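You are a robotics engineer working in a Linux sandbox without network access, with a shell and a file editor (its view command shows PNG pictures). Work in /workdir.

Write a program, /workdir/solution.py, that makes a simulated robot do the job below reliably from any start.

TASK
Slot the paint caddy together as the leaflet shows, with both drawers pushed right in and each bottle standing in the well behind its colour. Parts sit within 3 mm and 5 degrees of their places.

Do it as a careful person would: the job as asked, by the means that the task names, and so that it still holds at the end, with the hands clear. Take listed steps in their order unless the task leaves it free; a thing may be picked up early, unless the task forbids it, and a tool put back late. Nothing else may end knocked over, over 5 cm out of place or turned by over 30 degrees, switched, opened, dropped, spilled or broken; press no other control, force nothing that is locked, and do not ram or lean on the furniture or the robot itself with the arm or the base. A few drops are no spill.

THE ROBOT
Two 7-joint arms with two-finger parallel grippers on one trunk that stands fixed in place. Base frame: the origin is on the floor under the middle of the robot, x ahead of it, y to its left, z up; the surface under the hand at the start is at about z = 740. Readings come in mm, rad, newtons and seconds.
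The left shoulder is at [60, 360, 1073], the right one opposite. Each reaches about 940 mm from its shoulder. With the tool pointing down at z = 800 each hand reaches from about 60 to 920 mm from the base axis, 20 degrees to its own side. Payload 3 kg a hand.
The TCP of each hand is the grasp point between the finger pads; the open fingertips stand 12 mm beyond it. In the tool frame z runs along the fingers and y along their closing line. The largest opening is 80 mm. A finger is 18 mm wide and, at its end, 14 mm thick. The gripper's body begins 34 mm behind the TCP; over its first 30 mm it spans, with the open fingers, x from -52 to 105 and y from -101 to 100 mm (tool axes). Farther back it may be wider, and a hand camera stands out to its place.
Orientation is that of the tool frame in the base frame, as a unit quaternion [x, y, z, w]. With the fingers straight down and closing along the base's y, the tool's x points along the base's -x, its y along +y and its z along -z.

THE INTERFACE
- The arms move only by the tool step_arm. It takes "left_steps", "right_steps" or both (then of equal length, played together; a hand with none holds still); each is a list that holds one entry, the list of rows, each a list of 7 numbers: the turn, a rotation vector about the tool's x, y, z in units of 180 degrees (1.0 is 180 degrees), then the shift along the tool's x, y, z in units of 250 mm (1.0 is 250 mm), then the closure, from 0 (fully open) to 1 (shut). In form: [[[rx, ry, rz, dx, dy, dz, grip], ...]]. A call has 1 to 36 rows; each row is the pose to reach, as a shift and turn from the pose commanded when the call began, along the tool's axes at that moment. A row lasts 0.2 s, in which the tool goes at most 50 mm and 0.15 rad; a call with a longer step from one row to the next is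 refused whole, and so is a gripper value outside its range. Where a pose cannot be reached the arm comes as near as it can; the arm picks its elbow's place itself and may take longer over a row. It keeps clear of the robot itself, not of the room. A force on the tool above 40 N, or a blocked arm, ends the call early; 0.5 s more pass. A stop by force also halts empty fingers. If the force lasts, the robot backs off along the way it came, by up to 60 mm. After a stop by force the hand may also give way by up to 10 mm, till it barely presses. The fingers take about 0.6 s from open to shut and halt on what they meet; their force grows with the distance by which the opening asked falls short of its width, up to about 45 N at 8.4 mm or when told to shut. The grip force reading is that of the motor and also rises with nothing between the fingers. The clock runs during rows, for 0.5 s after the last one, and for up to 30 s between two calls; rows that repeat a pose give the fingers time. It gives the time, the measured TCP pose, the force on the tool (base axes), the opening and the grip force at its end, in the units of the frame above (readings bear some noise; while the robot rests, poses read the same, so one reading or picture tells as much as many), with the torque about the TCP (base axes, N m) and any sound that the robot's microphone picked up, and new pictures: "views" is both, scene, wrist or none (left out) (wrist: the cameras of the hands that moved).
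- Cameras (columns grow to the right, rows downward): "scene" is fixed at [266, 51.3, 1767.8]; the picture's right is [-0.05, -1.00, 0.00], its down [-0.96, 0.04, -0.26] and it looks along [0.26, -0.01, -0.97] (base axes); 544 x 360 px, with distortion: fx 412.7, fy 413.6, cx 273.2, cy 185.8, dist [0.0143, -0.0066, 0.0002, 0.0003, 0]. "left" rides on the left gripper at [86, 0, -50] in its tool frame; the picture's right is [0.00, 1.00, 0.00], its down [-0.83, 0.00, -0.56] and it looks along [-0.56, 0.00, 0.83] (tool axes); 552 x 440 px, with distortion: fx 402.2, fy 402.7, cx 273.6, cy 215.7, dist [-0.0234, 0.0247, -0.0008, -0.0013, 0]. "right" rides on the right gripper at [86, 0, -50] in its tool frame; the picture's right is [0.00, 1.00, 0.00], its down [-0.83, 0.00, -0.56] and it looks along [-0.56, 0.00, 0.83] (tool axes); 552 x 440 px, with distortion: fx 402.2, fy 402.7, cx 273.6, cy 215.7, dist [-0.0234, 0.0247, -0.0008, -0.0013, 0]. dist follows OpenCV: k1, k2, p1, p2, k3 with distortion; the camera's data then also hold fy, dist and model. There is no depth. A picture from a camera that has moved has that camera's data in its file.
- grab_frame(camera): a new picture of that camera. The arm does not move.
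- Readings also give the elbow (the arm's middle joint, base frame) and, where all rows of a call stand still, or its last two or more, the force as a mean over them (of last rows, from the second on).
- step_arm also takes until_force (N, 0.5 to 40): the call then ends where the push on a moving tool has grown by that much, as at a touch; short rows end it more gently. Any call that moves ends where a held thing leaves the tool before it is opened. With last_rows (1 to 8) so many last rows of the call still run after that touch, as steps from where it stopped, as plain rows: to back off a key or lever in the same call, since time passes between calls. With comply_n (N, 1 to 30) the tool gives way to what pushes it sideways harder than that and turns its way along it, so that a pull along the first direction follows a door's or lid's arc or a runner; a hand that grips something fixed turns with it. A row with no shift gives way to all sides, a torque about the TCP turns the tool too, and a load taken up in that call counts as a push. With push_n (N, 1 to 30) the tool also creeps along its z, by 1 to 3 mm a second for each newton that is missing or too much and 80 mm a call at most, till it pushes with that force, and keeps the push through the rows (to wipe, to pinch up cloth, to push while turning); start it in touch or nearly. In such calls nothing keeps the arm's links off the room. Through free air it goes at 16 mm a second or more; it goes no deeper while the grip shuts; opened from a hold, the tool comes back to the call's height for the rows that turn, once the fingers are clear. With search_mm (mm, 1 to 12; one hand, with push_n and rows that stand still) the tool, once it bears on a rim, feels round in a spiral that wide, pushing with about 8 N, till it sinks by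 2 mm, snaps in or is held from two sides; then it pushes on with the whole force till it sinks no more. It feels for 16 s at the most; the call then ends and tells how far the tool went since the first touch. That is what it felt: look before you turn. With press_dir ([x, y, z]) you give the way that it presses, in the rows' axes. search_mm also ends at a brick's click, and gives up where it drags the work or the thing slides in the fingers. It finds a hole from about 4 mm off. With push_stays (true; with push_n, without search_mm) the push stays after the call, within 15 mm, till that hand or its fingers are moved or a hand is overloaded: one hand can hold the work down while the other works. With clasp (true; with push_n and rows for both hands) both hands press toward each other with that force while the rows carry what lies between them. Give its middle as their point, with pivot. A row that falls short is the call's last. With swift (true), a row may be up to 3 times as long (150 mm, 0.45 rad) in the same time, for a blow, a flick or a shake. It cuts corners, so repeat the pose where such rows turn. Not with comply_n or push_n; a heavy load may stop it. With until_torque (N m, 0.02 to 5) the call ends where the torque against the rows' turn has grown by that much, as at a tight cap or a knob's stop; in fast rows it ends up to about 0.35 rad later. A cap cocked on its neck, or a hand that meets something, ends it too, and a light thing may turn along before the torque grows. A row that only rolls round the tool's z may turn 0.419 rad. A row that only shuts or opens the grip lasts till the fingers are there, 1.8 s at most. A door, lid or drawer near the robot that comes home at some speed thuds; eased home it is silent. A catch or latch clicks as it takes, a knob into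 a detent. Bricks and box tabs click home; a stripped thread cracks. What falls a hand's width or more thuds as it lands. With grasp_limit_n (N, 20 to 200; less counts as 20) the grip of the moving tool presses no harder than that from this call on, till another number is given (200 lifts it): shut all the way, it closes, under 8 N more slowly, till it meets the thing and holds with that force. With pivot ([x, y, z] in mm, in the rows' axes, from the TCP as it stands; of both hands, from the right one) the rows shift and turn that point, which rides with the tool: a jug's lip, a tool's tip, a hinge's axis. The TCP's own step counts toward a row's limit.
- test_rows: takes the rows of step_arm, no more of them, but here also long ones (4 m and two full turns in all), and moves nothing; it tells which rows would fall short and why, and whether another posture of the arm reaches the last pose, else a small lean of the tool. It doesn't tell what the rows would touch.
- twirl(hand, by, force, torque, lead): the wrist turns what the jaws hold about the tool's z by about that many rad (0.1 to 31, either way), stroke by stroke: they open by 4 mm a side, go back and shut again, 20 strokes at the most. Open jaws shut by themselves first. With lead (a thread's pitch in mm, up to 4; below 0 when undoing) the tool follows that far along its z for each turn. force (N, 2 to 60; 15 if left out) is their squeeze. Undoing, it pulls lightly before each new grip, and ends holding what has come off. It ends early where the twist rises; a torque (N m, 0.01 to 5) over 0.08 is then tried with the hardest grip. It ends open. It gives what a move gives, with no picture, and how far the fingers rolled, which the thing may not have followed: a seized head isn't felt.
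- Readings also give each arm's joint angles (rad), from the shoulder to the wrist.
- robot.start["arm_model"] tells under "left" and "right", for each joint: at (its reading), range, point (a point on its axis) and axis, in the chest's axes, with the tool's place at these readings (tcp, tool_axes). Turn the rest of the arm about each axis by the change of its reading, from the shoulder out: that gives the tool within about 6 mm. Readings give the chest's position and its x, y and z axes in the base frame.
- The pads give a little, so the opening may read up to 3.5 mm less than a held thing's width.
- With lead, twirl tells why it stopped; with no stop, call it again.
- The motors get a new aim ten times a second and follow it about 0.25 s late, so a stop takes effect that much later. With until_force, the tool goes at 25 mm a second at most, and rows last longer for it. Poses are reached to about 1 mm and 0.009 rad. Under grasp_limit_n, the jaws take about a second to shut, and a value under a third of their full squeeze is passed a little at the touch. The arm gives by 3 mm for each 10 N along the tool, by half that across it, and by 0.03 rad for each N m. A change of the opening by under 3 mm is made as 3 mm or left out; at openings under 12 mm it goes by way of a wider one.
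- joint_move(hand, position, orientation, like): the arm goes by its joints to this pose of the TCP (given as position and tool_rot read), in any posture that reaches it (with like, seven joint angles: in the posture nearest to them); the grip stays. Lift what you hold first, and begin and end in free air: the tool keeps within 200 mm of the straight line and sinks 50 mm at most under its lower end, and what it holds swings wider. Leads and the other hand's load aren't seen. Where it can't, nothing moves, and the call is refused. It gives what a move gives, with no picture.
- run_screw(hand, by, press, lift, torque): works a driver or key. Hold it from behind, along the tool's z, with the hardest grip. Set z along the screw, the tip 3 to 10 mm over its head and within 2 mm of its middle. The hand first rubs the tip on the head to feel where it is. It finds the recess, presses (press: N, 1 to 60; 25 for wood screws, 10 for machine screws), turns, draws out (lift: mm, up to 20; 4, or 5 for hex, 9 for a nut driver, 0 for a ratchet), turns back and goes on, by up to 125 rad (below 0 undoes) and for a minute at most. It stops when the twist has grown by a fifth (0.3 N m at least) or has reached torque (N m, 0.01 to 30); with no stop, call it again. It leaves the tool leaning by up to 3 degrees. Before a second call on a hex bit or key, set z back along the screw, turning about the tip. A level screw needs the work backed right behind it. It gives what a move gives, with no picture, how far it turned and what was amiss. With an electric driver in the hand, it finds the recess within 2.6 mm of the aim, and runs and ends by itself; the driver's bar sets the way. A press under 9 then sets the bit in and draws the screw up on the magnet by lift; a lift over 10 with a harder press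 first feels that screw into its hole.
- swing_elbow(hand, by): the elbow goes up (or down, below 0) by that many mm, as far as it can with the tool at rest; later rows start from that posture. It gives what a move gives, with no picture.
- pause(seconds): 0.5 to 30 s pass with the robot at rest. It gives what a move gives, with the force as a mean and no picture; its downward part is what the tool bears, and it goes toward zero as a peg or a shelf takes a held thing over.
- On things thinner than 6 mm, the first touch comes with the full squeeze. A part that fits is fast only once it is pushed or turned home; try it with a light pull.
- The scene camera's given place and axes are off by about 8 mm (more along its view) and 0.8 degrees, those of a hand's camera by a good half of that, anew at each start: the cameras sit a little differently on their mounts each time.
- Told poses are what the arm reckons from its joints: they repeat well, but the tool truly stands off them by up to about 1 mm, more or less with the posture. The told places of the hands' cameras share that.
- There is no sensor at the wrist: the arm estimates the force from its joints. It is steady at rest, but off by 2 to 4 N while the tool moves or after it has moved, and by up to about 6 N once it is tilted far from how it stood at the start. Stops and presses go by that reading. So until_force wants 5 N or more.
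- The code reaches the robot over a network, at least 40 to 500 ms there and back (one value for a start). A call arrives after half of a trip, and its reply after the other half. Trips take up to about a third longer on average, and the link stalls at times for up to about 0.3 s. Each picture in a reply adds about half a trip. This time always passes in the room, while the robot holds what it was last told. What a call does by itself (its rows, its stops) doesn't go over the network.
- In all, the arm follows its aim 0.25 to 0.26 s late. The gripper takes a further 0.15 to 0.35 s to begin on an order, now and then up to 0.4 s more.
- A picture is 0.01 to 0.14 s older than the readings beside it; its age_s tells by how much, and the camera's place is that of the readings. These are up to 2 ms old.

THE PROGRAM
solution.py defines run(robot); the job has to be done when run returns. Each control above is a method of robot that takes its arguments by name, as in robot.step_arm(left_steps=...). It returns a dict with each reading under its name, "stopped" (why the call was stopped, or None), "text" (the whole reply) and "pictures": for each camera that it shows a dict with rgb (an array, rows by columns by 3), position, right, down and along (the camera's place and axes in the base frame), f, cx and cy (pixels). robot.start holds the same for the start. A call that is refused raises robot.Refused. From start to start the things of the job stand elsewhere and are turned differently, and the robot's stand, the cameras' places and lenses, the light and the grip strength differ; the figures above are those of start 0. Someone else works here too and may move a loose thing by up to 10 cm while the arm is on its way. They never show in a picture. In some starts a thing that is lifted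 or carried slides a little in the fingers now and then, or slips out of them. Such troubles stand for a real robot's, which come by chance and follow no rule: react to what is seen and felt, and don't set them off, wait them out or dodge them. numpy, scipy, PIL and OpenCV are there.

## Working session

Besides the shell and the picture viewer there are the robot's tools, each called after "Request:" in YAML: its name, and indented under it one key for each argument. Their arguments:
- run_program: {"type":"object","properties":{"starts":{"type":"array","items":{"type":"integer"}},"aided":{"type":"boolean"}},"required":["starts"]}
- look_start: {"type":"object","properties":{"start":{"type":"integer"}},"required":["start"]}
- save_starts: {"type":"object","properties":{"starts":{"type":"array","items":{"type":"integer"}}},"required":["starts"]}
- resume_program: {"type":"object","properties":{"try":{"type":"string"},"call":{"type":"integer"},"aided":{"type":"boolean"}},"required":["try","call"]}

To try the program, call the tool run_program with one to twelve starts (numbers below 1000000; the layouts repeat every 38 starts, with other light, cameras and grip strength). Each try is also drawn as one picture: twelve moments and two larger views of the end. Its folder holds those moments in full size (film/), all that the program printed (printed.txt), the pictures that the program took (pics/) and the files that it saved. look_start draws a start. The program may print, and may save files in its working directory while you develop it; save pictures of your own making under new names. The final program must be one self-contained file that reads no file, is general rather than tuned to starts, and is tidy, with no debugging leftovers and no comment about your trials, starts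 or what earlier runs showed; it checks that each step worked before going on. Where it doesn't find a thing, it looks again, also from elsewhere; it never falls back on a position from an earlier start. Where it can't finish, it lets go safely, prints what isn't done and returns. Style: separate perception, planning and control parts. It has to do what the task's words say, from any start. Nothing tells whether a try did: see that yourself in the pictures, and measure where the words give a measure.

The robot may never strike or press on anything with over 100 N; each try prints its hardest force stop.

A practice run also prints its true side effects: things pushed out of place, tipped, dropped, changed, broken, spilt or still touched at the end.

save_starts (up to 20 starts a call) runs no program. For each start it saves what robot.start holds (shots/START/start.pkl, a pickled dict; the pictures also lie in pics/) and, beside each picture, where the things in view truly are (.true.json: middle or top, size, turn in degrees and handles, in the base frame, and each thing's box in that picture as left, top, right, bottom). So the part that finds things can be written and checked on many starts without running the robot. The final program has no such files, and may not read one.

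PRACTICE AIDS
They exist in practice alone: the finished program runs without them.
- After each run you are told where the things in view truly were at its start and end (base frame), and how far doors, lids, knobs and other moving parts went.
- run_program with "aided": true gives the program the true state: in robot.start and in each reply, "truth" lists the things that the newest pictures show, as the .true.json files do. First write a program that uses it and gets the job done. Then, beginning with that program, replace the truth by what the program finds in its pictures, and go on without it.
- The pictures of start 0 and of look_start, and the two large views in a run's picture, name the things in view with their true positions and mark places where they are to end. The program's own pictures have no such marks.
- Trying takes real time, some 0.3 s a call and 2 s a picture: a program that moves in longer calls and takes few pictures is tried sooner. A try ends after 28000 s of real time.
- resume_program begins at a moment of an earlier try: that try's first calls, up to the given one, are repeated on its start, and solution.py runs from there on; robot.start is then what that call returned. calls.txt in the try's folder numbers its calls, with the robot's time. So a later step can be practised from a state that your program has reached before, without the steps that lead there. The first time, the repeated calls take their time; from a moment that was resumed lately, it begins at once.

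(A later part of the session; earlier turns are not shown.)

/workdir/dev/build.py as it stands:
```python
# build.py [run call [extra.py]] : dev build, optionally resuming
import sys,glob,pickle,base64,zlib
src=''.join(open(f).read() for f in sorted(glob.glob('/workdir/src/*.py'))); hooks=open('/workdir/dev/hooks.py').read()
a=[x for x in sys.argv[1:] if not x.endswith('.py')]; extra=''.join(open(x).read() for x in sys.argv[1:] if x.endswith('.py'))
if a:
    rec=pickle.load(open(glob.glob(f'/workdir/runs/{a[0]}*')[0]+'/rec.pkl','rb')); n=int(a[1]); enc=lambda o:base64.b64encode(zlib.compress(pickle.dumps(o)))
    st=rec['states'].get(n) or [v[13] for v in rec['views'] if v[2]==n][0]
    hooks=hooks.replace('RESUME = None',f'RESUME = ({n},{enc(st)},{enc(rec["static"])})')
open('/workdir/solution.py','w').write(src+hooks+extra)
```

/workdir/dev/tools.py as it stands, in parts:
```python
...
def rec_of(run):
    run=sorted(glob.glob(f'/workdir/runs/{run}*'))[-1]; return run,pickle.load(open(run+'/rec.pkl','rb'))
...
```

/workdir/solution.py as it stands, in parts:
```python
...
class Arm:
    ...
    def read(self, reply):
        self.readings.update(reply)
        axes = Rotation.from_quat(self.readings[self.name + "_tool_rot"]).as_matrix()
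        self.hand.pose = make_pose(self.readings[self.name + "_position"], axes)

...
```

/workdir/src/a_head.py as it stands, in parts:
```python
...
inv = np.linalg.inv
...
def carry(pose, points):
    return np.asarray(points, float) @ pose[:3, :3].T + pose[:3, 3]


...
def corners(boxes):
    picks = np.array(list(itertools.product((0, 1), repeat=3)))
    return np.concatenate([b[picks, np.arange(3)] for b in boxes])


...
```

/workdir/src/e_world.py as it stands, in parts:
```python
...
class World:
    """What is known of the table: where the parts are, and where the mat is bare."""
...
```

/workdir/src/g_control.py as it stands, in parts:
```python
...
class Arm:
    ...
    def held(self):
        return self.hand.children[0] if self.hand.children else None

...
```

```bash
cd /workdir && python dev/build.py && python -c "import ast;ast.parse(open('solution.py').read())" && cat dev/hooks.py | head -120
```

```text
# ---- dev hooks ----
import pickle, sys, time, traceback, base64, zlib
np.set_printoptions(precision=2, suppress=True, linewidth=200)
RESUME = None
_LOG = open('log.txt', 'w'); _N = [0]; _T = [0.0]; _VIEWS = []; _JOB = [None]; _TRUTH = []
def log(*a):
    _LOG.write(f'{_N[0]:4d} {_T[0]:6.1f} ' + ' '.join(map(str, a)) + '\n'); _LOG.flush()
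def chain():
    f = sys._getframe(2); out = []
    while f and f.f_code.co_name != 'run':
        n = f.f_code.co_name
        if not n.startswith('_') and n not in ('<lambda>', 'follow', '<listcomp>', '<genexpr>'): out.append(n)
        f = f.f_back
    return '>'.join(out[::-1][-4:])
class _Proxy:
    def __init__(s, r): s.r = r; s.start = r.start; s.Refused = r.Refused
    def __getattr__(s, name):
        f = getattr(s.r, name)
        def _call(**k):
            rep = f(**k); _N[0] += 1; _T[0] = rep.get('t', _T[0])
            h = k.get('camera') or k.get('hand') or ('left' if 'left_steps' in k else 'right')
            if h == 'scene': h = 'left'
            if name != 'grab_frame':
                rows = len(k[h + '_steps'][0]) if h + '_steps' in k else name
                snd = [v for kk, v in rep.items() if 'sound' in kk and v]
                log(h[0], chain(), rows, np.round(rep[h + '_position'], 1).tolist(), 'F', np.round(rep[h + '_contact_force']).astype(int).tolist(), 'w', rep[h + '_grip_width'], (rep['stopped'] or '')[:16]+(rep['stopped'] or '')[30:70], *snd)
            if 'truth' in rep: _TRUTH.append((_N[0], rep['truth']))
            return rep
        return _call
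def _snap(w): return [(k, t.pose.copy()) for k, t in enumerate(w.parts) if t in w.scene()]
_look0 = Arm.look
def _look(a):
    v = _look0(a)
    _VIEWS.append([a.name, f'{_N[0]} {chain()}', _N[0], v.told, v.tool, v.opening, v.focal, v.centre, v.distortion, a.mount.error.copy(), a.mount.cast, _snap(_JOB[0].world), None, _state(_JOB[0])])
    return v
Arm.look = _look
_jl0 = Job.look
def _jl(s, arm, *a, **k):
    before = {t: t.pose for t in s.world.scene()}; loc = arm.held.local if arm.held else None; c0 = time.process_time()
    out = _jl0(s, arm, *a, **k); _VIEWS[-1][12] = _snap(s.world)
    msg = [f'{t.name}:{gap(before[t], t.pose)[0]:.1f}/{np.degrees(gap(before[t], t.pose)[1]):.1f}' if t in before else f'{t.name}:FOUND{t.pose[:2, 3].round()}' for t in out[1]]
    if arm.held and loc is not None:
        d = inv(arm.pose) @ arm.held.pose @ inv(loc); msg.append(f'HELD {arm.held.name} d={arm.held.local[:3, 3] - loc[:3, 3]} r={np.degrees(twist(d))} sup={np.round(family_support(out[0], arm.held, s.world.scene()), 2)}')
    log(arm.name[0], 'LOOK', chain(), *msg, 'missing ' + str([t.name for t in s.world.missing]) if s.world.missing else '', f'cpu{time.process_time() - c0:.1f}')
    return out
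Job.look = _jl
_tr0 = World.track
def _tr(w, view, thing, prior, *a, **k):
    p0 = thing.pose; out = _tr0(w, view, thing, prior, *a, **k)
    if sys._getframe(1).f_code.co_name == 'is_seated':
        d = inv(p0) @ thing.pose; log('CONFIRM', thing.name, out, d[:3, 3], np.degrees(twist(d)), np.round(family_support(view, thing, w.scene()), 2))
    return out
World.track = _tr
_sf0 = World.search_fallen
def _sf(w, views, thing, centre):
    _sf0(w, views, thing, centre); log('SPACE', thing.name, 'MISSING' if thing in w.missing else 'fallen' if thing.fallen else thing.parent and thing.parent.name, thing.pose[:3, 3], 'tilt', np.degrees(np.arccos(thing.pose[2, 2])).round())
World.search_fallen = _sf
_pk0 = Job.pick
def _pk(s, thing, plan):
    log('PICK', thing.name, '%.1f' % plan.cost, *[f'{L.arm.name[0]} w{L.grasp.width} lean {np.degrees(np.arccos(-(L.source @ L.grasp.pose)[2, 2])):.0f}>{np.degrees(np.arccos(-(L.goal @ L.grasp.pose)[2, 2])):.0f} tcp {L.grasp.pose[:3, 3].round()}' for L in plan.legs()]); return _pk0(s, thing, plan)
Job.pick = _pk
_df0 = drawer_front
def drawer_front(*a):
    out = _df0(*a); log('FRONT', out); return out
_sb0 = Setback.__init__
def _sb(s, *a):
    log('SETBACK', chain(), *a); Exception.__init__(s, *a)
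Setback.__init__ = _sb
def _state(j):
    w = j.world; hands = [a.hand for a in j.arms]; allp = w.parts + hands
    idx = lambda t: None if t is None else allp.index(t)
    return dict(parts=[(idx(t.parent), t.local.copy(), [idx(c) for c in t.children]) for t in allp], fallen=[t.fallen for t in allp], missing=[idx(t) for t in w.missing], bare=np.packbits(w.bare), votes=w.dot_votes.copy(),
        leaf=(w.leaflet.pose, w.leaflet.shape.boxes[0][:, 0]), arms=[(a.mount.error.copy(), a.mount.cast, a.aim, a.asked_opening, a.grasp and vars(a.grasp)) for a in j.arms],
        site=w.site, taken=j.taken_from, once=set(j.once_done))
def _restore(j, st):
    w = j.world; allp = w.parts + [a.hand for a in j.arms]
    for t, (p, loc, ch) in zip(allp, st['parts']):
        t.parent = None if p is None else allp[p]; t.children = [allp[c] for c in ch]
        if t in w.parts: t.local = loc
    w.missing = [allp[k] for k in st['missing']]; w.bare = np.unpackbits(st['bare'])[:w.bare.size].reshape(w.bare.shape).astype(bool); w.dot_votes = st['votes']
    w.leaflet.pose = st['leaf'][0]; w.leaflet.shape = leaflet_shape(tuple(st['leaf'][1]))
    for a, (e, c, aim, op, g) in zip(j.arms, st['arms']): a.mount.error, a.mount.cast, a.aim, a.asked_opening, a.grasp = e, c, aim, op, g and Grasp(**g)
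    w.site = st.get('site', st['kept'][0] if st.get('kept') else None); j.taken_from = st['taken'] if 'once' in st else None; j.once_done = st.get('once', {'survey of the table', 'placing of the holder'})
    for t, f in zip(allp, st.get('fallen', [])): t.fallen = f
_STATES = {}
def _mark(name):
    f0 = getattr(Job, name)
    def _f(s, *a, **k):
        _STATES[_N[0]] = _state(s); log('=====', name); return f0(s, *a, **k)
    setattr(Job, name, _f)
for _name in ('fit_part', 'site_base', 'fit_drawer', 'recover', 'inspect', 'bring_holder_near', 'make_room', 'park', 'push'):
    if hasattr(Job, _name): _mark(_name)
_gb0 = Job.get_bearings
def _gb(s):
    if RESUME: return
    _gb0(s)
    for a in s.arms: log('MOUNT', a.name, a.mount.error[:3], np.degrees(a.mount.error[3:]))
    for t in s.world.standing(): log('AT', t.name, t.pose[:3, 3], np.degrees(yaw_of(t.pose)).round(1))
    log('LEAF', s.world.leaflet.pose[:2, 3], s.world.leaflet.shape.boxes[0][:, 0])
Job.get_bearings = _gb
def run(robot):
    p = _Proxy(robot)
    if RESUME: p.start = {**pickle.loads(zlib.decompress(base64.b64decode(RESUME[2]))), **{k: v for k, v in robot.start.items() if k != 'pictures'}}; Arm.view_of0 = Arm.view_of; Arm.view_of = lambda s, r: Arm.view_of0(s, r) if 'pictures' in r else None
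    job = _JOB[0] = Job(p)
    if RESUME: _N[0] = RESUME[0]; _restore(job, pickle.loads(zlib.decompress(base64.b64decode(RESUME[1]))))
    try:
        if 'TEST' in globals(): TEST(job)
        else: job.run()
    except Exception:
        log(traceback.format_exc()); print(traceback.format_exc()[-600:])
    finally:
        for t in job.world.scene(): log('END', t.name, t.parent and t.parent.name, t.pose[:3, 3], np.degrees(yaw_of(t.pose)).round(1))
        pickle.dump(dict(views=_VIEWS, states=_STATES, truth=_TRUTH, static={k: p.start[k] for k in ('arm_model', 'chest position', 'chest axes')}), open('rec.pkl', 'wb'))
```

Request:
run_program:
  starts: [1,3,4]
  aided: true

```text
start 1: the program ran to its end; ended at 464 s after 283 calls; force stops 0; side effects: none; picture: runs/020_start1/film.png
truly, at the start (base frame, mm): slotted caddy base middle [729.0, 25.0, 748.0], turned 8.0 degrees; short upright panel middle [636.0, 176.0, 778.0], turned -72.0 degrees; short upright panel middle [676.0, 188.0, 778.0], turned -72.0 degrees; short upright panel middle [716.0, 201.0, 778.0], turned -72.0 degrees; long back panel middle [756.0, 214.0, 778.0], turned -72.0 degrees; caddy top middle [828.0, -244.0, 751.0], turned 99.0 degrees; small caddy drawer middle [597.0, -176.0, 761.0], turned 149.0 degrees; small caddy drawer middle [701.0, -322.0, 761.0], turned -96.0 degrees; sealed red wash middle [728.0, -110.0, 779.0], turned 106.0 degrees; sealed green wash middle [894.0, -88.0, 779.0], turned 70.0 degrees; sealed blue wash middle [875.0, 101.0, 779.0], turned -25.0 degrees; panel holder middle [696.0, 195.0, 748.0], turned -72.0 degrees; pink mould half middle [680.0, 460.0, 749.0], turned -97.0 degrees; clamp bar middle [780.0, 425.0, 745.0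], turned -87.0 degrees
truly, at the end (base frame, mm): slotted caddy base middle [644.0, -22.0, 748.0], turned -104.0 degrees; short upright panel middle [640.0, -21.0, 778.0], turned 166.0 degrees; short upright panel middle [656.0, 43.0, 778.0], turned -14.0 degrees; long back panel middle [676.0, -30.0, 778.0], turned -104.0 degrees; caddy top middle [645.0, -22.0, 811.0], turned -104.0 degrees; small caddy drawer middle [633.0, -53.0, 777.0], turned -104.0 degrees; small caddy drawer middle [649.0, 11.0, 777.0], turned -104.0 degrees; sealed red wash middle [651.0, 17.0, 848.0], turned 44.0 degrees; sealed green wash middle [641.0, -21.0, 848.0], turned -50.0 degrees; sealed blue wash middle [632.0, -58.0, 848.0], turned -117.0 degrees; model barrel middle [575.0, -665.0, 752.0], turned -90.0 degrees
truly, parts that move: brown box left side turns from 90 (shut) to 0 (open) degrees: -0 at the start, -0 to -0 on the way, -0 at the end; brown box left front ear turns from 90 (shut) to 0 (open) degrees: -0 at the start, -0 to -0 on the way, -0 at the end
top: the top has slipped out of the fingers
The caddy is put together.

start 3: the program ran to its end; ended at 563 s after 284 calls; force stops 0; side effects: none; picture: runs/020_start3/film.png
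truly, at the start (base frame, mm): slotted caddy base middle [478.0, -174.0, 748.0], turned -94.0 degrees; short upright panel middle [611.0, 247.0, 778.0], turned -95.0 degrees; short upright panel middle [653.0, 243.0, 778.0], turned -95.0 degrees; short upright panel middle [694.0, 239.0, 778.0], turned -95.0 degrees; long back panel middle [736.0, 235.0, 778.0], turned -95.0 degrees; caddy top middle [767.0, -128.0, 751.0], turned -95.0 degrees; small caddy drawer middle [606.0, -136.0, 761.0], turned -75.0 degrees; small caddy drawer middle [646.0, -236.0, 761.0], turned -110.0 degrees; sealed red wash middle [774.0, 2.0, 779.0], turned -134.0 degrees; sealed green wash middle [716.0, 10.0, 779.0], turned 163.0 degrees; sealed blue wash middle [673.0, 66.0, 779.0], turned 16.0 degrees; panel holder middle [673.0, 241.0, 748.0], turned -95.0 degrees
truly, at the end (base frame, mm): slotted caddy base middle [503.0, -82.0, 748.0], turned -105.0 degrees; short upright panel middle [499.0, -81.0, 778.0], turned -15.0 degrees; short upright panel middle [517.0, -17.0, 778.0], turned -15.0 degrees; short upright panel middle [482.0, -144.0, 778.0], turned -15.0 degrees; long back panel middle [535.0, -90.0, 778.0], turned -105.0 degrees; caddy top middle [504.0, -82.0, 811.0], turned -105.0 degrees; small caddy drawer middle [491.0, -113.0, 777.0], turned -105.0 degrees; small caddy drawer middle [509.0, -49.0, 777.0], turned -105.0 degrees; sealed red wash middle [509.0, -44.0, 848.0], turned 149.0 degrees; sealed green wash middle [499.0, -81.0, 848.0], turned -107.0 degrees; sealed blue wash middle [490.0, -118.0, 848.0], turned 104.0 degrees; model barrel middle [525.0, -615.0, 752.0], turned -90.0 degrees; figurine middle [615.0, -605.0, 753.0], turned -75.0 degrees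; brown box left front ear middle [514.0, -715.0, 741.0], turned to -0.0 degrees (shut 90.0, open 0.0)
truly, parts that move: brown box left front ear turns from 90 (shut) to 0 (open) degrees: -0 at the start, -0 to -0 on the way, -0 at the end
top: the top has slipped out of the fingers
second drawer: the drawer has slipped out of the fingers
The caddy is put together.

start 4: the program ran to its end; ended at 489 s after 362 calls; force stops 0; side effects: none; picture: runs/020_start4/film.png
truly, at the start (base frame, mm): slotted caddy base middle [539.0, 87.0, 748.0], turned 10.0 degrees; short upright panel middle [516.0, 244.0, 778.0], turned -86.0 degrees; short upright panel middle [558.0, 247.0, 778.0], turned -86.0 degrees; short upright panel middle [600.0, 250.0, 778.0], turned -86.0 degrees; long back panel middle [642.0, 253.0, 778.0], turned -86.0 degrees; caddy top middle [723.0, -49.0, 751.0], turned 146.0 degrees; small caddy drawer middle [565.0, -71.0, 761.0], turned -94.0 degrees; small caddy drawer middle [535.0, -175.0, 761.0], turned 82.0 degrees; sealed red wash middle [405.0, -14.0, 779.0], turned -165.0 degrees; sealed green wash middle [733.0, 125.0, 779.0], turned -13.0 degrees; sealed blue wash middle [739.0, 226.0, 779.0], turned -129.0 degrees; panel holder middle [579.0, 249.0, 748.0], turned -86.0 degrees; pink mould half middle [580.0, 560.0, 749.0], turned -97.0 degrees; clamp bar middle [680.0, 525.0, 745.0], turned -87.0 degrees
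truly, at the end (base frame, mm): slotted caddy base middle [533.0, 119.0, 748.0], turned 9.0 degrees; short upright panel middle [522.0, 237.0, 759.0], turned -82.0 degrees; short upright panel middle [568.0, 275.0, 778.0], turned -97.0 degrees; short upright panel middle [600.0, 272.0, 778.0], turned -97.0 degrees; long back panel middle [642.0, 266.0, 778.0], turned -98.0 degrees; caddy top middle [723.0, -49.0, 751.0], turned 146.0 degrees; small caddy drawer middle [565.0, -71.0, 761.0], turned -94.0 degrees; small caddy drawer middle [535.0, -175.0, 761.0], turned 82.0 degrees; sealed red wash middle [405.0, -14.0, 779.0], turned -165.0 degrees; sealed green wash middle [733.0, 125.0, 779.0], turned -13.0 degrees; sealed blue wash middle [739.0, 226.0, 779.0], turned -129.0 degrees; model barrel middle [475.0, -565.0, 752.0], turned -90.0 degrees; figurine middle [565.0, -555.0, 753.0], turned -75.0 degrees; pink mould half middle [580.0, 560.0, 749.0], turned -97.0 degrees; brown box left front ear middle [464.0, -665.0, 741.0], turned to -0.0 degrees (shut 90.0, open 0.0); brown box left side middle [551.0, -664.0, 741.0], turned to -0.0 degrees (shut 90.0, open 0.0)
truly, parts that move: brown box left side turns from 90 (shut) to 0 (open) degrees: -0 at the start, -0 to -0 on the way, -0 at the end; brown box left front ear turns from 90 (shut) to 0 (open) degrees: -0 at the start, -0 to -0 on the way, -0 at the end
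first short panel: the short panel does not go in
first short panel: the short panel does not go in
first short panel: the short panel does not go in
first short panel: the short panel does not go in
first short panel: the short panel does not go in
first short panel: the short panel does not go in
first short panel: the short panel does not go in
first short panel: the short panel does not go in
putting away: the short panel does not go in
Not done: first short panel, placing of the base, clearing round the base, second short panel, third short panel, back panel, top, first drawer, second drawer, blue bottle, green bottle, red bottle, last check
```

```bash
cd /workdir && head -90 runs/020_start4/log.txt | sed -n 22,90p | cut -c1-230
```

```text
  31   60.3 AT base [539.31  85.91 739.43] 9.7
  31   60.3 AT drawer [ 534.89 -175.67  740.49] 82.3
  31   60.3 AT drawer [564.92 -71.74 740.2 ] -93.8
  31   60.3 AT red bottle [405.07 -14.66 740.01] 1.3
  31   60.3 AT green bottle [731.97 122.58 740.06] -0.1
  31   60.3 AT blue bottle [738.68 225.62 740.01] 1.3
  31   60.3 LEAF [837.  72.] [-220.  225.]
  31   60.3 ===== bring_holder_near
  31   60.3 ===== push
  31   60.3 ===== fit_part
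  31   60.3 ===== push
  31   60.3 PICK short panel 0.3 l w6 lean 0>0 tcp [ 0.  0. 14.]
  32   64.3 l fetch>pick>grip>set_opening 2 [400.3, 479.8, 1080.5] F [-2, 0, -1] w 24.5 
  33   68.9 r travel>withdraw>go>move 19 [399.7, -480.4, 1079.8] F [1, 1, 0] w 79.9 
  34   72.1 l grip>travel>go>move 12 [516.1, 243.3, 857.0] F [-2, 0, -1] w 24.5 
  35   72.1 l LOOK fetch>pick>grip>expect panel holder:0.7/0.2 base:1.5/0.1  cpu0.1
  36   73.7 l fetch>pick>grip>move 2 [516.3, 243.3, 841.5] F [-2, 0, -1] w 24.5 
  37   77.2 l fetch>pick>grip>feel 14 [516.2, 243.9, 790.9] F [-2, -1, 0] w 24.5 
  38   77.2 l LOOK fit_part>fetch>pick>grip panel holder:0.1/0.2  cpu0.1
  39   79.2 l pick>grip>close_on>set_opening 2 [516.2, 243.9, 791.0] F [-2, -1, 0] w 5.6 
  40   80.6 l fit_part>fetch>pick>move 3 [516.1, 243.9, 803.3] F [0, 0, -1] w 5.6 
  41   82.3 l fetch>pick>lift>move 5 [515.2, 243.7, 888.7] F [0, 0, 0] w 5.6 
  42   84.7 l hover>travel>go>move 8 [539.8, 83.6, 889.3] F [-2, -1, -2] w 5.6 
  43   84.7 l LOOK fit_part>slot_in>hover>expect top:1.3/0.1 base:0.7/0.1 drawer:0.9/0.0 red bottle:1.8/0.0 HELD short panel d=[-0.05  0.29 -0.46] r=[ 0.07 -0.6   0.18] sup=[ 0.89 45.  ]  cpu0.2
  44   88.2 l fit_part>slot_in>line_up>move 10 [540.0, 82.9, 804.5] F [-4, 0, 0] w 5.4 
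  45   88.2 l LOOK attempt>fit_part>slot_in>line_up top:1.1/0.1 base:0.4/0.1 HELD short panel d=[-3.23  0.04  4.73] r=[ 0.3  -0.9  -0.12] sup=[ 0.7 66. ]  cpu0.1
  46   89.7 l fit_part>slot_in>line_up>move 2 [539.2, 85.5, 809.5] F [-1, -2, -1] w 5.4 
  47   89.7 l LOOK attempt>fit_part>slot_in>line_up top:0.8/0.1 base:3.7/0.1 HELD short panel d=[0.04 0.   0.24] r=[-0.16 -0.06 -0.  ] sup=[ 0.68 47.  ]  cpu0.1
  48   91.3 l fit_part>slot_in>line_up>move 2 [539.7, 88.3, 810.4] F [-1, -4, 2] w 5.4 
  49   92.5 l slot_in>line_up>settle>move 2 [540.0, 88.5, 810.3] F [-2, -4, 3] w 5.4 
  50   93.6 l slot_in>line_up>settle>move 2 [539.8, 88.5, 810.1] F [-1, -6, 3] w 5.4 
  51   94.8 l slot_in>line_up>settle>move 2 [539.3, 88.7, 809.7] F [-1, -6, 2] w 5.4 
  52   94.8 l LOOK attempt>fit_part>slot_in>line_up top:0.1/0.1 base:2.7/0.1 HELD short panel d=[-0.15  0.06  0.15] r=[-0.    0.12 -0.01] sup=[ 0.73 66.  ]  cpu0.1
  53   96.4 l fit_part>slot_in>line_up>move 2 [538.2, 93.0, 807.2] F [0, -1, -2] w 5.4 
  54   97.5 l slot_in>line_up>settle>move 2 [538.6, 92.5, 808.2] F [-2, 0, -2] w 5.4 
  55   97.5 l LOOK attempt>fit_part>slot_in>line_up base:5.3/0.4 HELD short panel d=[ 0.   -0.04  0.07] r=[ 0.03  0.03 -0.01] sup=[ 0.68 66.  ]  cpu0.1
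  56   99.2 l slot_in>line_up>settle>move 2 [538.4, 94.8, 809.7] F [0, -2, -2] w 5.4 
  57  100.3 l slot_in>line_up>settle>move 2 [538.3, 95.3, 809.9] F [1, -3, 0] w 5.4 
  58  101.5 l slot_in>line_up>settle>move 2 [537.7, 95.9, 809.8] F [0, -4, 2] w 5.4 
  59  102.6 l slot_in>line_up>settle>move 2 [538.1, 96.7, 809.7] F [0, -4, 4] w 5.4 
  60  104.0 l attempt>fit_part>slot_in>feel 4 [537.1, 98.7, 803.8] F [-1, 0, 1] w 5.4 stopped in row 3the force on the tool changed by as much
  61  105.1 l attempt>fit_part>slot_in>move 2 [536.8, 98.6, 809.5] F [-2, 0, -1] w 5.4 
  62  107.0 l hover>travel>go>move 6 [537.7, 96.6, 895.0] F [-1, 0, -1] w 5.4 
  63  107.0 l LOOK fit_part>slot_in>hover>expect top:0.7/0.1 base:5.5/0.1 red bottle:0.1/0.0 HELD short panel d=[1.82 0.06 0.6 ] r=[ 0.12  0.31 -0.08] sup=[ 0.74 66.  ]  cpu0.1
  64  110.3 l fit_part>slot_in>line_up>move 10 [536.1, 99.3, 809.4] F [-1, -2, 0] w 5.4 
  65  111.4 l slot_in>line_up>settle>move 2 [536.5, 100.6, 810.7] F [-1, -1, -1] w 5.4 
  66  111.4 l LOOK attempt>fit_part>slot_in>line_up base:1.3/0.0 HELD short panel d=[-0.31  0.01  0.3 ] r=[ 0.03  0.06 -0.03] sup=[ 0.61 66.  ]  cpu0.1
  67  113.0 l fit_part>slot_in>line_up>move 2 [536.4, 101.6, 810.6] F [0, 0, -1] w 5.4 
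  68  113.0 l LOOK attempt>fit_part>slot_in>line_up panel holder:0.2/0.0 base:0.9/0.0 HELD short panel d=[-0.42  0.    0.23] r=[ 0.02  0.13 -0.03] sup=[ 0.68 66.  ]  cpu0.1
  69  114.6 l fit_part>slot_in>line_up>move 2 [536.0, 102.9, 810.5] F [-1, -1, -1] w 5.4 
  70  114.6 l LOOK attempt>fit_part>slot_in>line_up panel holder:0.1/0.1 base:1.4/0.1 HELD short panel d=[-0.3  -0.01  0.25] r=[ 0.01  0.02 -0.02] sup=[ 0.7 66. ]  cpu0.1
  71  116.2 l fit_part>slot_in>line_up>move 2 [535.5, 104.7, 810.5] F [-1, -1, 0] w 5.4 
  72  116.2 l LOOK attempt>fit_part>slot_in>line_up panel holder:0.1/0.1 base:1.8/0.0 HELD short panel d=[-0.19  0.    0.14] r=[ 0.02  0.07 -0.02] sup=[ 0.71 66.  ]  cpu0.1
  73  117.8 l slot_in>line_up>settle>move 2 [534.9, 106.3, 810.4] F [-1, -1, -1] w 5.4 
  74  119.3 l attempt>fit_part>slot_in>feel 4 [534.9, 106.4, 805.1] F [-3, 0, 0] w 5.4 stopped in row 4the force on the tool changed by as much
  75  120.5 l attempt>fit_part>slot_in>move 2 [534.9, 106.6, 811.2] F [-2, 0, -1] w 5.4 
  76  122.4 l hover>travel>go>move 6 [535.0, 107.1, 896.2] F [-1, -1, 1] w 5.4 
  77  122.4 l LOOK fit_part>slot_in>hover>expect panel holder:0.0/0.1 top:0.5/0.1 base:2.2/0.3 red bottle:0.3/0.0 HELD short panel d=[ 1.1   0.01 -0.09] r=[-0.01  0.83 -0.04] sup=[ 0.72 47.  ]  cpu0.1
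  78  125.7 l fit_part>slot_in>line_up>move 10 [534.4, 108.2, 811.5] F [1, -3, 3] w 5.4 
  79  126.8 l slot_in>line_up>settle>move 2 [534.9, 108.6, 811.5] F [-1, -3, 4] w 5.4 
  80  128.0 l slot_in>line_up>settle>move 2 [534.7, 109.2, 811.7] F [0, -3, 4] w 5.4 
  81  128.0 l LOOK attempt>fit_part>slot_in>line_up panel holder:0.4/0.1 top:1.3/0.1 base:0.8/0.1 HELD short panel d=[-1.77 -0.14  1.05] r=[0.33 0.92 0.09] sup=[ 0.72 60.  ]  cpu0.1
  82  129.6 l fit_part>slot_in>line_up>move 2 [534.3, 111.8, 812.0] F [-2, -2, 3] w 5.4 
  83  129.6 l LOOK attempt>fit_part>slot_in>line_up panel holder:0.2/0.0 top:0.3/0.1 base:1.9/0.1 HELD short panel d=[ 0.34 -0.05  0.1 ] r=[-0.07  0.12 -0.01] sup=[ 0.66 62.  ]  cpu0.1
  84  131.2 l fit_part>slot_in>line_up>move 2 [534.2, 113.5, 812.1] F [0, -2, 2] w 5.4 
  85  131.2 l LOOK attempt>fit_part>slot_in>line_up panel holder:0.4/0.0 top:1.2/0.2 base:1.3/0.1 HELD short panel d=[0.28 0.14 0.2 ] r=[-0.01  0.1   0.05] sup=[ 0.73 62.  ]  cpu0.1
  86  132.8 l fit_part>slot_in>line_up>move 2 [534.6, 114.6, 812.0] F [-1, -1, 2] w 5.4 
  87  132.8 l LOOK attempt>fit_part>slot_in>line_up panel holder:0.2/0.0 top:0.6/0.2 base:1.2/0.1 HELD short panel d=[ 0.27 -0.11 -0.07] r=[-0.06  0.16 -0.05] sup=[ 0.73 66.  ]  cpu0.1
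  88  134.4 l slot_in>line_up>settle>move 2 [533.9, 115.4, 812.1] F [0, -2, 1] w 5.4 
```

View /workdir/runs/020_start4/film.png

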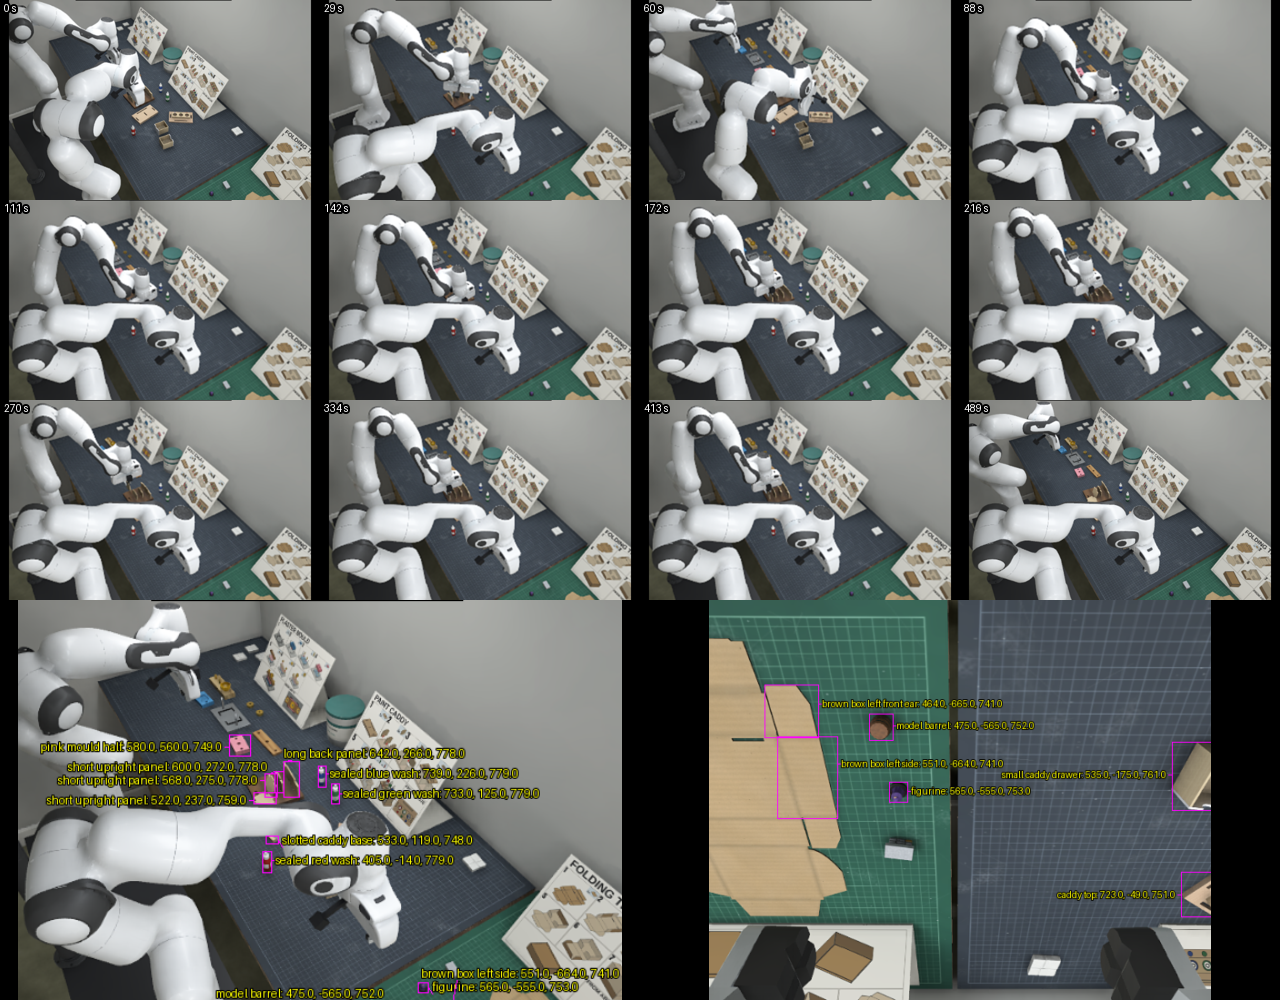

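```bash
cd /workdir && cat dev/ov.py dev/e11.py; python dev/ov.py 020_start4 43 45 47 63
```

```text
# ov.py run call [call...] : overlays into tmp/a.png
exec(open('/workdir/dev/tools.py').read())
ns=sys.argv[2:]; k=2 if len(ns)<=1 else 1.4 if len(ns)<=2 else 1; ims=[]
for n in ns:
    v,w=rec_view(sys.argv[1],abs(int(n)),int(n)>0); im=overlay(v,w.scene(),k=k).copy(); cv2.putText(im,v.tag,(4,14),0,.45,(0,255,255)); ims.append(im)
show(ims,cols=min(len(ims),2 if len(ims)<5 else 3))
# true pose of the held part in the tool frame at each look, against the estimate
exec(open('/workdir/dev/tools.py').read())
for path in sorted(glob.glob(f'/workdir/runs/{sys.argv[1]}*')):
    run=os.path.basename(path); rec=rec_of(run)[1]; truth=dict(rec['truth']); last=None
    for r in rec['views']:
        st=r[13]; held=[k for k,(p,_,_) in enumerate(st['parts'][:12]) if p is not None and p>=12]
        if not held or r[12] is None or r[2] not in truth: last=None; continue
        k=held[0]; t=World().parts[k]; pose=dict(r[12])[k]; c=carry(pose,(t.shape.corners.min(0)+t.shape.corners.max(0))/2)
        key={'panel':t.name.split()[0],'bottle':t.colour,'drawer':'drawer','top':'caddy top'}[t.shape.kind]
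        T=[x for x in truth[r[2]] if key in x['name']]
        if not T: continue
        T=min(T,key=lambda x:np.linalg.norm(np.array(x['centre'])-c)); e=(c-T['centre'])@r[4][:3,:3]; tilt=np.degrees(np.arccos(abs(pose[2,2])))
        own=carry(inv(r[4]),T['centre']); moved=0 if last is None else np.linalg.norm(own-last); last=own
        if np.abs(e).max()>2 or abs(tilt-min(T['tilt'],180-T['tilt']))>2.5 or moved>2 or min(T['tilt'],180-T['tilt'])>2: print(run[4:],r[1][:4],r[1][-22:],t.name,'err',e.round(1),'tilt',tilt.round(1),T['tilt'],'moved',round(moved,1),'lean',np.degrees(np.arccos(-r[4][2,2])).round())
```

View /workdir/tmp/a.png

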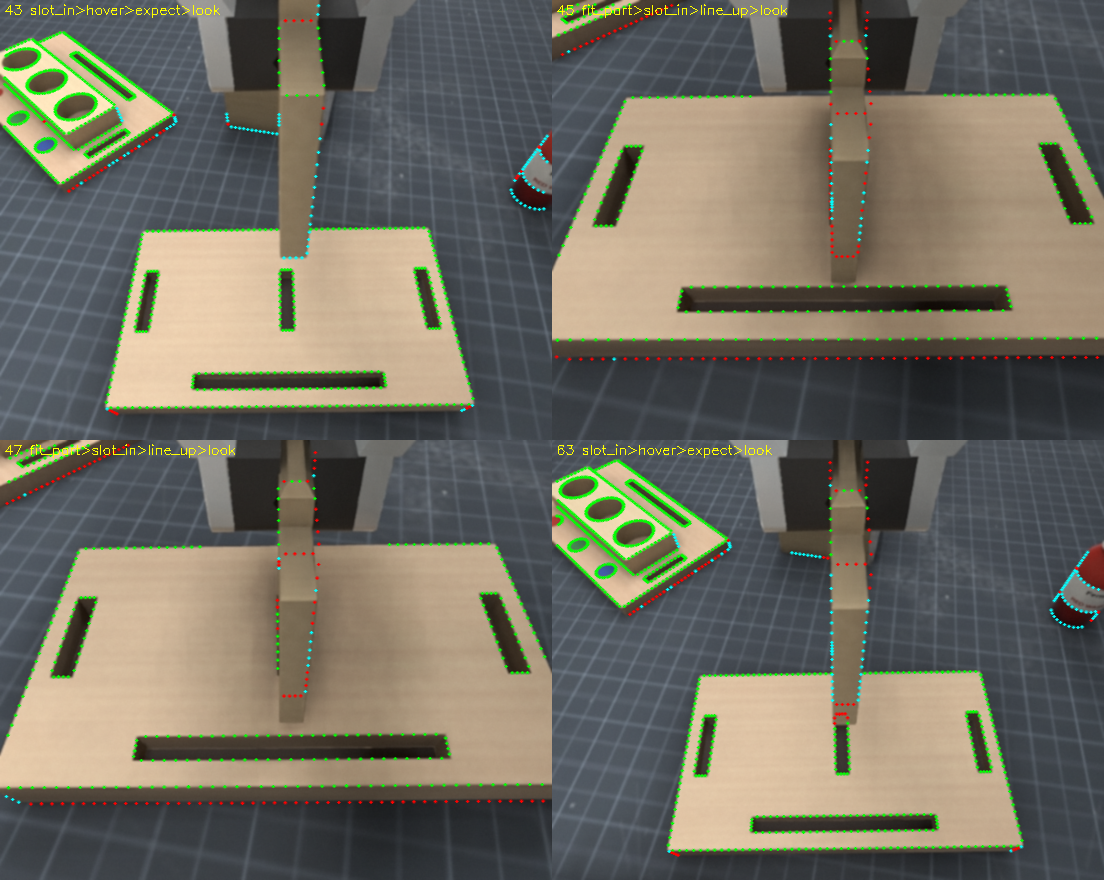

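```bash
cd /workdir && python dev/e11.py 020_start4 | head -8; cat > dev/e14.py <<'E'
# slides of held parts (truth) between looks
exec(open('/workdir/dev/tools.py').read())
for path in sorted(glob.glob(f'/workdir/runs/{sys.argv[1]}*')):
    run=os.path.basename(path)
    if not os.path.exists(path+'/rec.pkl'): continue
    rec=rec_of(run)[1]; truth=dict(rec['truth']); last=None
    for r in rec['views']:
        if len(r)<14: break
        st=r[13]; held=[k for k,(p,_,_) in enumerate(st['parts'][:12]) if p is not None and p>=12]
        if not held or r[12] is None or r[2] not in truth: last=None; continue
        k=held[0]; t=World().parts[k]; pose=dict(r[12]).get(k)
        if pose is None: continue
        mid=(t.shape.corners.min(0)+t.shape.corners.max(0))/2; c=carry(pose,mid)
        key={'panel':t.name.split()[0],'bottle':t.colour,'drawer':'drawer','top':'caddy top'}[t.shape.kind]
        T=[x for x in truth[r[2]] if key in x['name']]
        if not T: continue
        T=min(T,key=lambda x:np.linalg.norm(np.array(x['centre'])-c))
        own=carry(inv(r[4]),T['centre']); ref=carry(st['parts'][k][1],mid) if last is None else last; last=own
        if np.linalg.norm(own-ref)>2.5 : print(run,r[2],r[1][-30:],t.name,'slid',(own-ref).round(1),'tilt',T['tilt'],'esterr',((c-T['centre'])@r[4][:3,:3]).round(1))
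E
python dev/e14.py 0 2>&1 | grep -v 020_start4 | cut -c1-170 | head -60; cat src/c_vision.py | sed -n 95,217p
```

```text
start4 45 f t>slot_in>line_up>look short panel err [-3.9  0.2 -7.2] tilt 0.9 0 moved 12.2 lean 1.0
start4 47 f t>slot_in>line_up>look short panel err [-3.9  0.4 -7. ] tilt 0.2 2 moved 0.2 lean 2.0
start4 52 f t>slot_in>line_up>look short panel err [-3.8  0.6 -7.1] tilt 0.1 1 moved 0.3 lean 2.0
start4 55 f t>slot_in>line_up>look short panel err [-3.9 -0.2 -6.5] tilt 0.2 1 moved 0.9 lean 2.0
start4 63 s t_in>hover>expect>look short panel err [-1.9  0.1 -7.7] tilt 0.6 1 moved 1.8 lean 2.0
start4 66 f t>slot_in>line_up>look short panel err [-1.5  0.1 -7.1] tilt 0.1 0 moved 0.7 lean 1.0
start4 68 f t>slot_in>line_up>look short panel err [-2.1  1.  -6.7] tilt 0.1 0 moved 0.9 lean 1.0
start4 70 f t>slot_in>line_up>look short panel err [-3.   0.4 -6.4] tilt 0.1 0 moved 0.8 lean 1.0
012_start0 43 43 fit_part>slot_in>hover>look short panel slid [ 0.9  0.5 -2.8] tilt 0 esterr [-1.2 -0.2  2.8]
012_start0 80 80 fit_part>slot_in>hover>look short panel slid [ 0.7 -0.5 -3.2] tilt 0 esterr [-0.8  0.8  3.2]
012_start0 97 97 fit_part>slot_in>hover>look short panel slid [ 3.1  0.6 -4. ] tilt 1 esterr [-0.8 -0.6  0.6]
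019_start15 260 60 fit_part>slot_in>hover>look blue bottle slid [ 1.9  0.3 -1.8] tilt 0 esterr [-1.6 -0.1  1.3]
        if colour not in self.memo:
            red, blue, light = np.moveaxis(self.tint, 2, 0)
            tests = {"red": lambda: (red > 0.65) & (blue > -0.55),
                     "green": lambda: (red < -0.25) & (blue < -0.25),
                     "blue": lambda: (blue > 0.3) & (red < -0.1),
                     "white": lambda: (light > 0.2) & (red - blue < 0.36) & (red - blue > 0.08) | (light > 0.75) & (
                         np.abs(red - blue) < 0.3),
                     "pale": lambda: (red - blue > 0.2) | (light > 0.55),
                     "birch": lambda: ((red - blue > 0.16) | (light > 0.55)) & (2 * red + blue < 0.21) & (red > -0.05),
                     "mat": lambda: (np.abs(red) < 0.09) & (np.abs(blue) < 0.11) & (np.abs(red - blue) < 0.13) & (
                         light < 0.6)}
            self.memo[colour] = tests[colour]().astype(np.float32)
        return self.memo[colour]


def find_edges(view, thing, scene, reach):
    """Look within reach (mm) of each visible model edge for the edge in the picture.

    Returns the model points (in the world), the edges' normals in the picture, how far along these the
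    edges were found (pixels), a weight that is 0 where there is none, and which are rims of lit faces.
    """
    pose = thing.pose
    points, tangents, inward = thing.shape.edges(carry(inv(pose), view.eye), pose[2, :3])
    points, tangents, inward = carry(pose, points), tangents @ pose[:3, :3].T, inward @ pose[:3, :3].T
    lit = inward.any(1)
    keep = view.sees(points, scene) & (lit | (reach < 2) | (thing.shape is BOTTLE) | (not thing.upright))
    if not keep.any():
        return np.zeros((0, 3)), np.zeros((0, 2)), np.zeros(0), np.zeros(0), np.zeros(0, bool)
    points, tangents, inward, lit = points[keep], tangents[keep], inward[keep], lit[keep]
    pixels = view.project(points)
    along = unit(view.project(points + 0.1 * tangents) - pixels)
    normals = along[:, ::-1] * (1, -1)
    normals[((view.project(points + 0.1 * inward) - pixels) * normals).sum(1) < 0] *= -1

    radius = np.clip(reach * view.focal[0] / np.linalg.norm(points - view.eye, axis=1), 2, 30)
    half = int(2 * radius.max()) + 5
    offsets = np.arange(-half, half + 1) / 2
    grid = pixels[:, None] + offsets[:, None] * normals[:, None]
    profile = sum(view.sample(view.rgb, grid + k * along[:, None]) for k in (-1.5, 0, 1.5)) / 3
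    slope = ndimage.gaussian_filter1d(profile, 1.4, axis=1, order=1) * 2
    strength = np.sqrt((slope ** 2).mean(2))
    peaks = (strength >= np.roll(strength, 1, 1)) & (strength > np.roll(strength, -1, 1))
    peaks &= (np.abs(offsets) <= radius[:, None]) & (~lit[:, None] | (slope[..., 0] > 0))
    merit = peaks * np.minimum(strength, 25) * np.exp(-(offsets / radius[:, None]) ** 2)
    rows, best = np.arange(len(points)), np.clip(merit.argmax(1), 1, 2 * half - 1)
    before, peak, after = (strength[rows, best + k] for k in (-1, 0, 1))
    found = offsets[best] + np.clip(0.25 * (before - after) / np.minimum(before - 2 * peak + after, -1e-6), -0.5, 0.5)
    weight = (merit.max(1) > 0) * np.clip((peak - 2) / 10, 0, 1)
    return points, normals, found, weight, lit


def support(view, thing, scene):
    """The share of a thing's visible edges that the picture shows in their place, and their number."""
    points, _, found, weight, lit = find_edges(view, thing, scene, 1.0)
    counted = lit if lit.sum() >= 30 else np.ones(len(lit), bool)
    allowed = np.maximum(1.0, 0.6 * view.focal[0] / np.linalg.norm(points - view.eye, axis=1))
    agree = (weight > 0.1) & (np.abs(found) < allowed)
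    return (agree[counted].mean() if counted.any() else 0.0), int(counted.sum())


def looseness(shifts, turns, axes=np.eye(3)):
    """A prior on a pose as an information matrix, from spreads along and about three axes (mm, degrees)."""
    frame = np.kron(np.eye(2), axes)
    return frame @ np.diag(np.r_[shifts, rad(turns)] ** -2.0) @ frame.T


ON_TABLE = looseness((30, 30, 0.5), (0.15, 0.15, 20))
ROUGHLY_ON_TABLE = looseness((30, 30, 5), (0.7, 0.7, 20))
ANYHOW = looseness((30, 30, 10), (15, 15, 20))


def fit(views, things, scene, priors, reaches=(6, 3, 1.5, 0.8), calibrate=False, skip=()):
    """Move each thing, with all that is seated in it, till its edges lie on those in the pictures.

    With calibrate, the camera's error on its mount and a small error of each view are fitted too.
    Pairs (view, thing) in skip are left out.
    """
    count = len(things)
    if calibrate:
        priors = [*priors, looseness((6, 6, 6), (0.7, 0.7, 0.7))] + [looseness((0.3,) * 3, (0.04,) * 3)] * len(views)
    starts = [thing.pose for thing in things]
    state = np.zeros((len(priors), 6))
    if calibrate:
        state[count:] = [views[0].mount.error] + [view.error for view in views]
    prior = np.zeros((state.size, state.size))
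    for k, block in enumerate(priors):
        prior[6 * k:6 * k + 6, 6 * k:6 * k + 6] = block
    for reach in reaches:
        matches = []
        for (v, view), (t, thing) in itertools.product(enumerate(views), enumerate(things)):
            if (view, thing) not in skip:
                parts = [find_edges(view, member, scene, reach) for member in thing.family()]
                points, normals, found, weight, _ = (np.concatenate(column) for column in zip(*parts))
                if len(points):
                    aims = (view.project(points) * normals).sum(1) + found
                    matches.append((v, t, carry(inv(thing.pose), points), normals, aims, weight))
        for tighten in (1.0, 0.6, 0.4):
            hessian, gradient = prior.copy(), -prior @ state.ravel()
            for v, t, local, normals, aims, weight in matches:
                view, pose, camera = views[v], things[t].pose, views[v].pose
                points = carry(pose, local)
                seen = carry(inv(camera), points)
                scale = view.focal[0] / seen[:, 2]
                errors = aims - (view.project(points) * normals).sum(1)
                weights = 2 * weight / (1 + (errors / np.maximum(0.5, 0.6 * tighten * reach * scale)) ** 2) ** 2
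                pull = scale[:, None] * np.c_[normals, -(normals * seen[:, :2]).sum(1) / seen[:, 2]]
                world = pull @ camera[:3, :3].T
                jacobian, blocks = np.c_[world, np.cross(points - pose[:3, 3], world)], [t]
                if calibrate:
                    own = -np.c_[pull, np.cross(seen, pull)]
                    jacobian, blocks = np.c_[jacobian, own, own], [t, count, count + 1 + v]
                index = (6 * np.array(blocks)[:, None] + np.arange(6)).ravel()
                hessian[np.ix_(index, index)] += jacobian.T @ (weights[:, None] * jacobian)
                gradient[index] += jacobian.T @ (weights * errors)
            state += np.linalg.solve(hessian, gradient).reshape(-1, 6)
            for thing, start, six in zip(things, starts, state):
                thing.pose = make_pose(start[:3, 3] + six[:3], turn(six[3:])[:3, :3] @ start[:3, :3])
            if calibrate:
                views[0].mount.error = state[count].copy()
                for view, six in zip(views, state[count + 1:]):
                    view.error = six.copy()

Exception ignored on flushing sys.stdout:
BrokenPipeError: [Errno 32] Broken pipe
```

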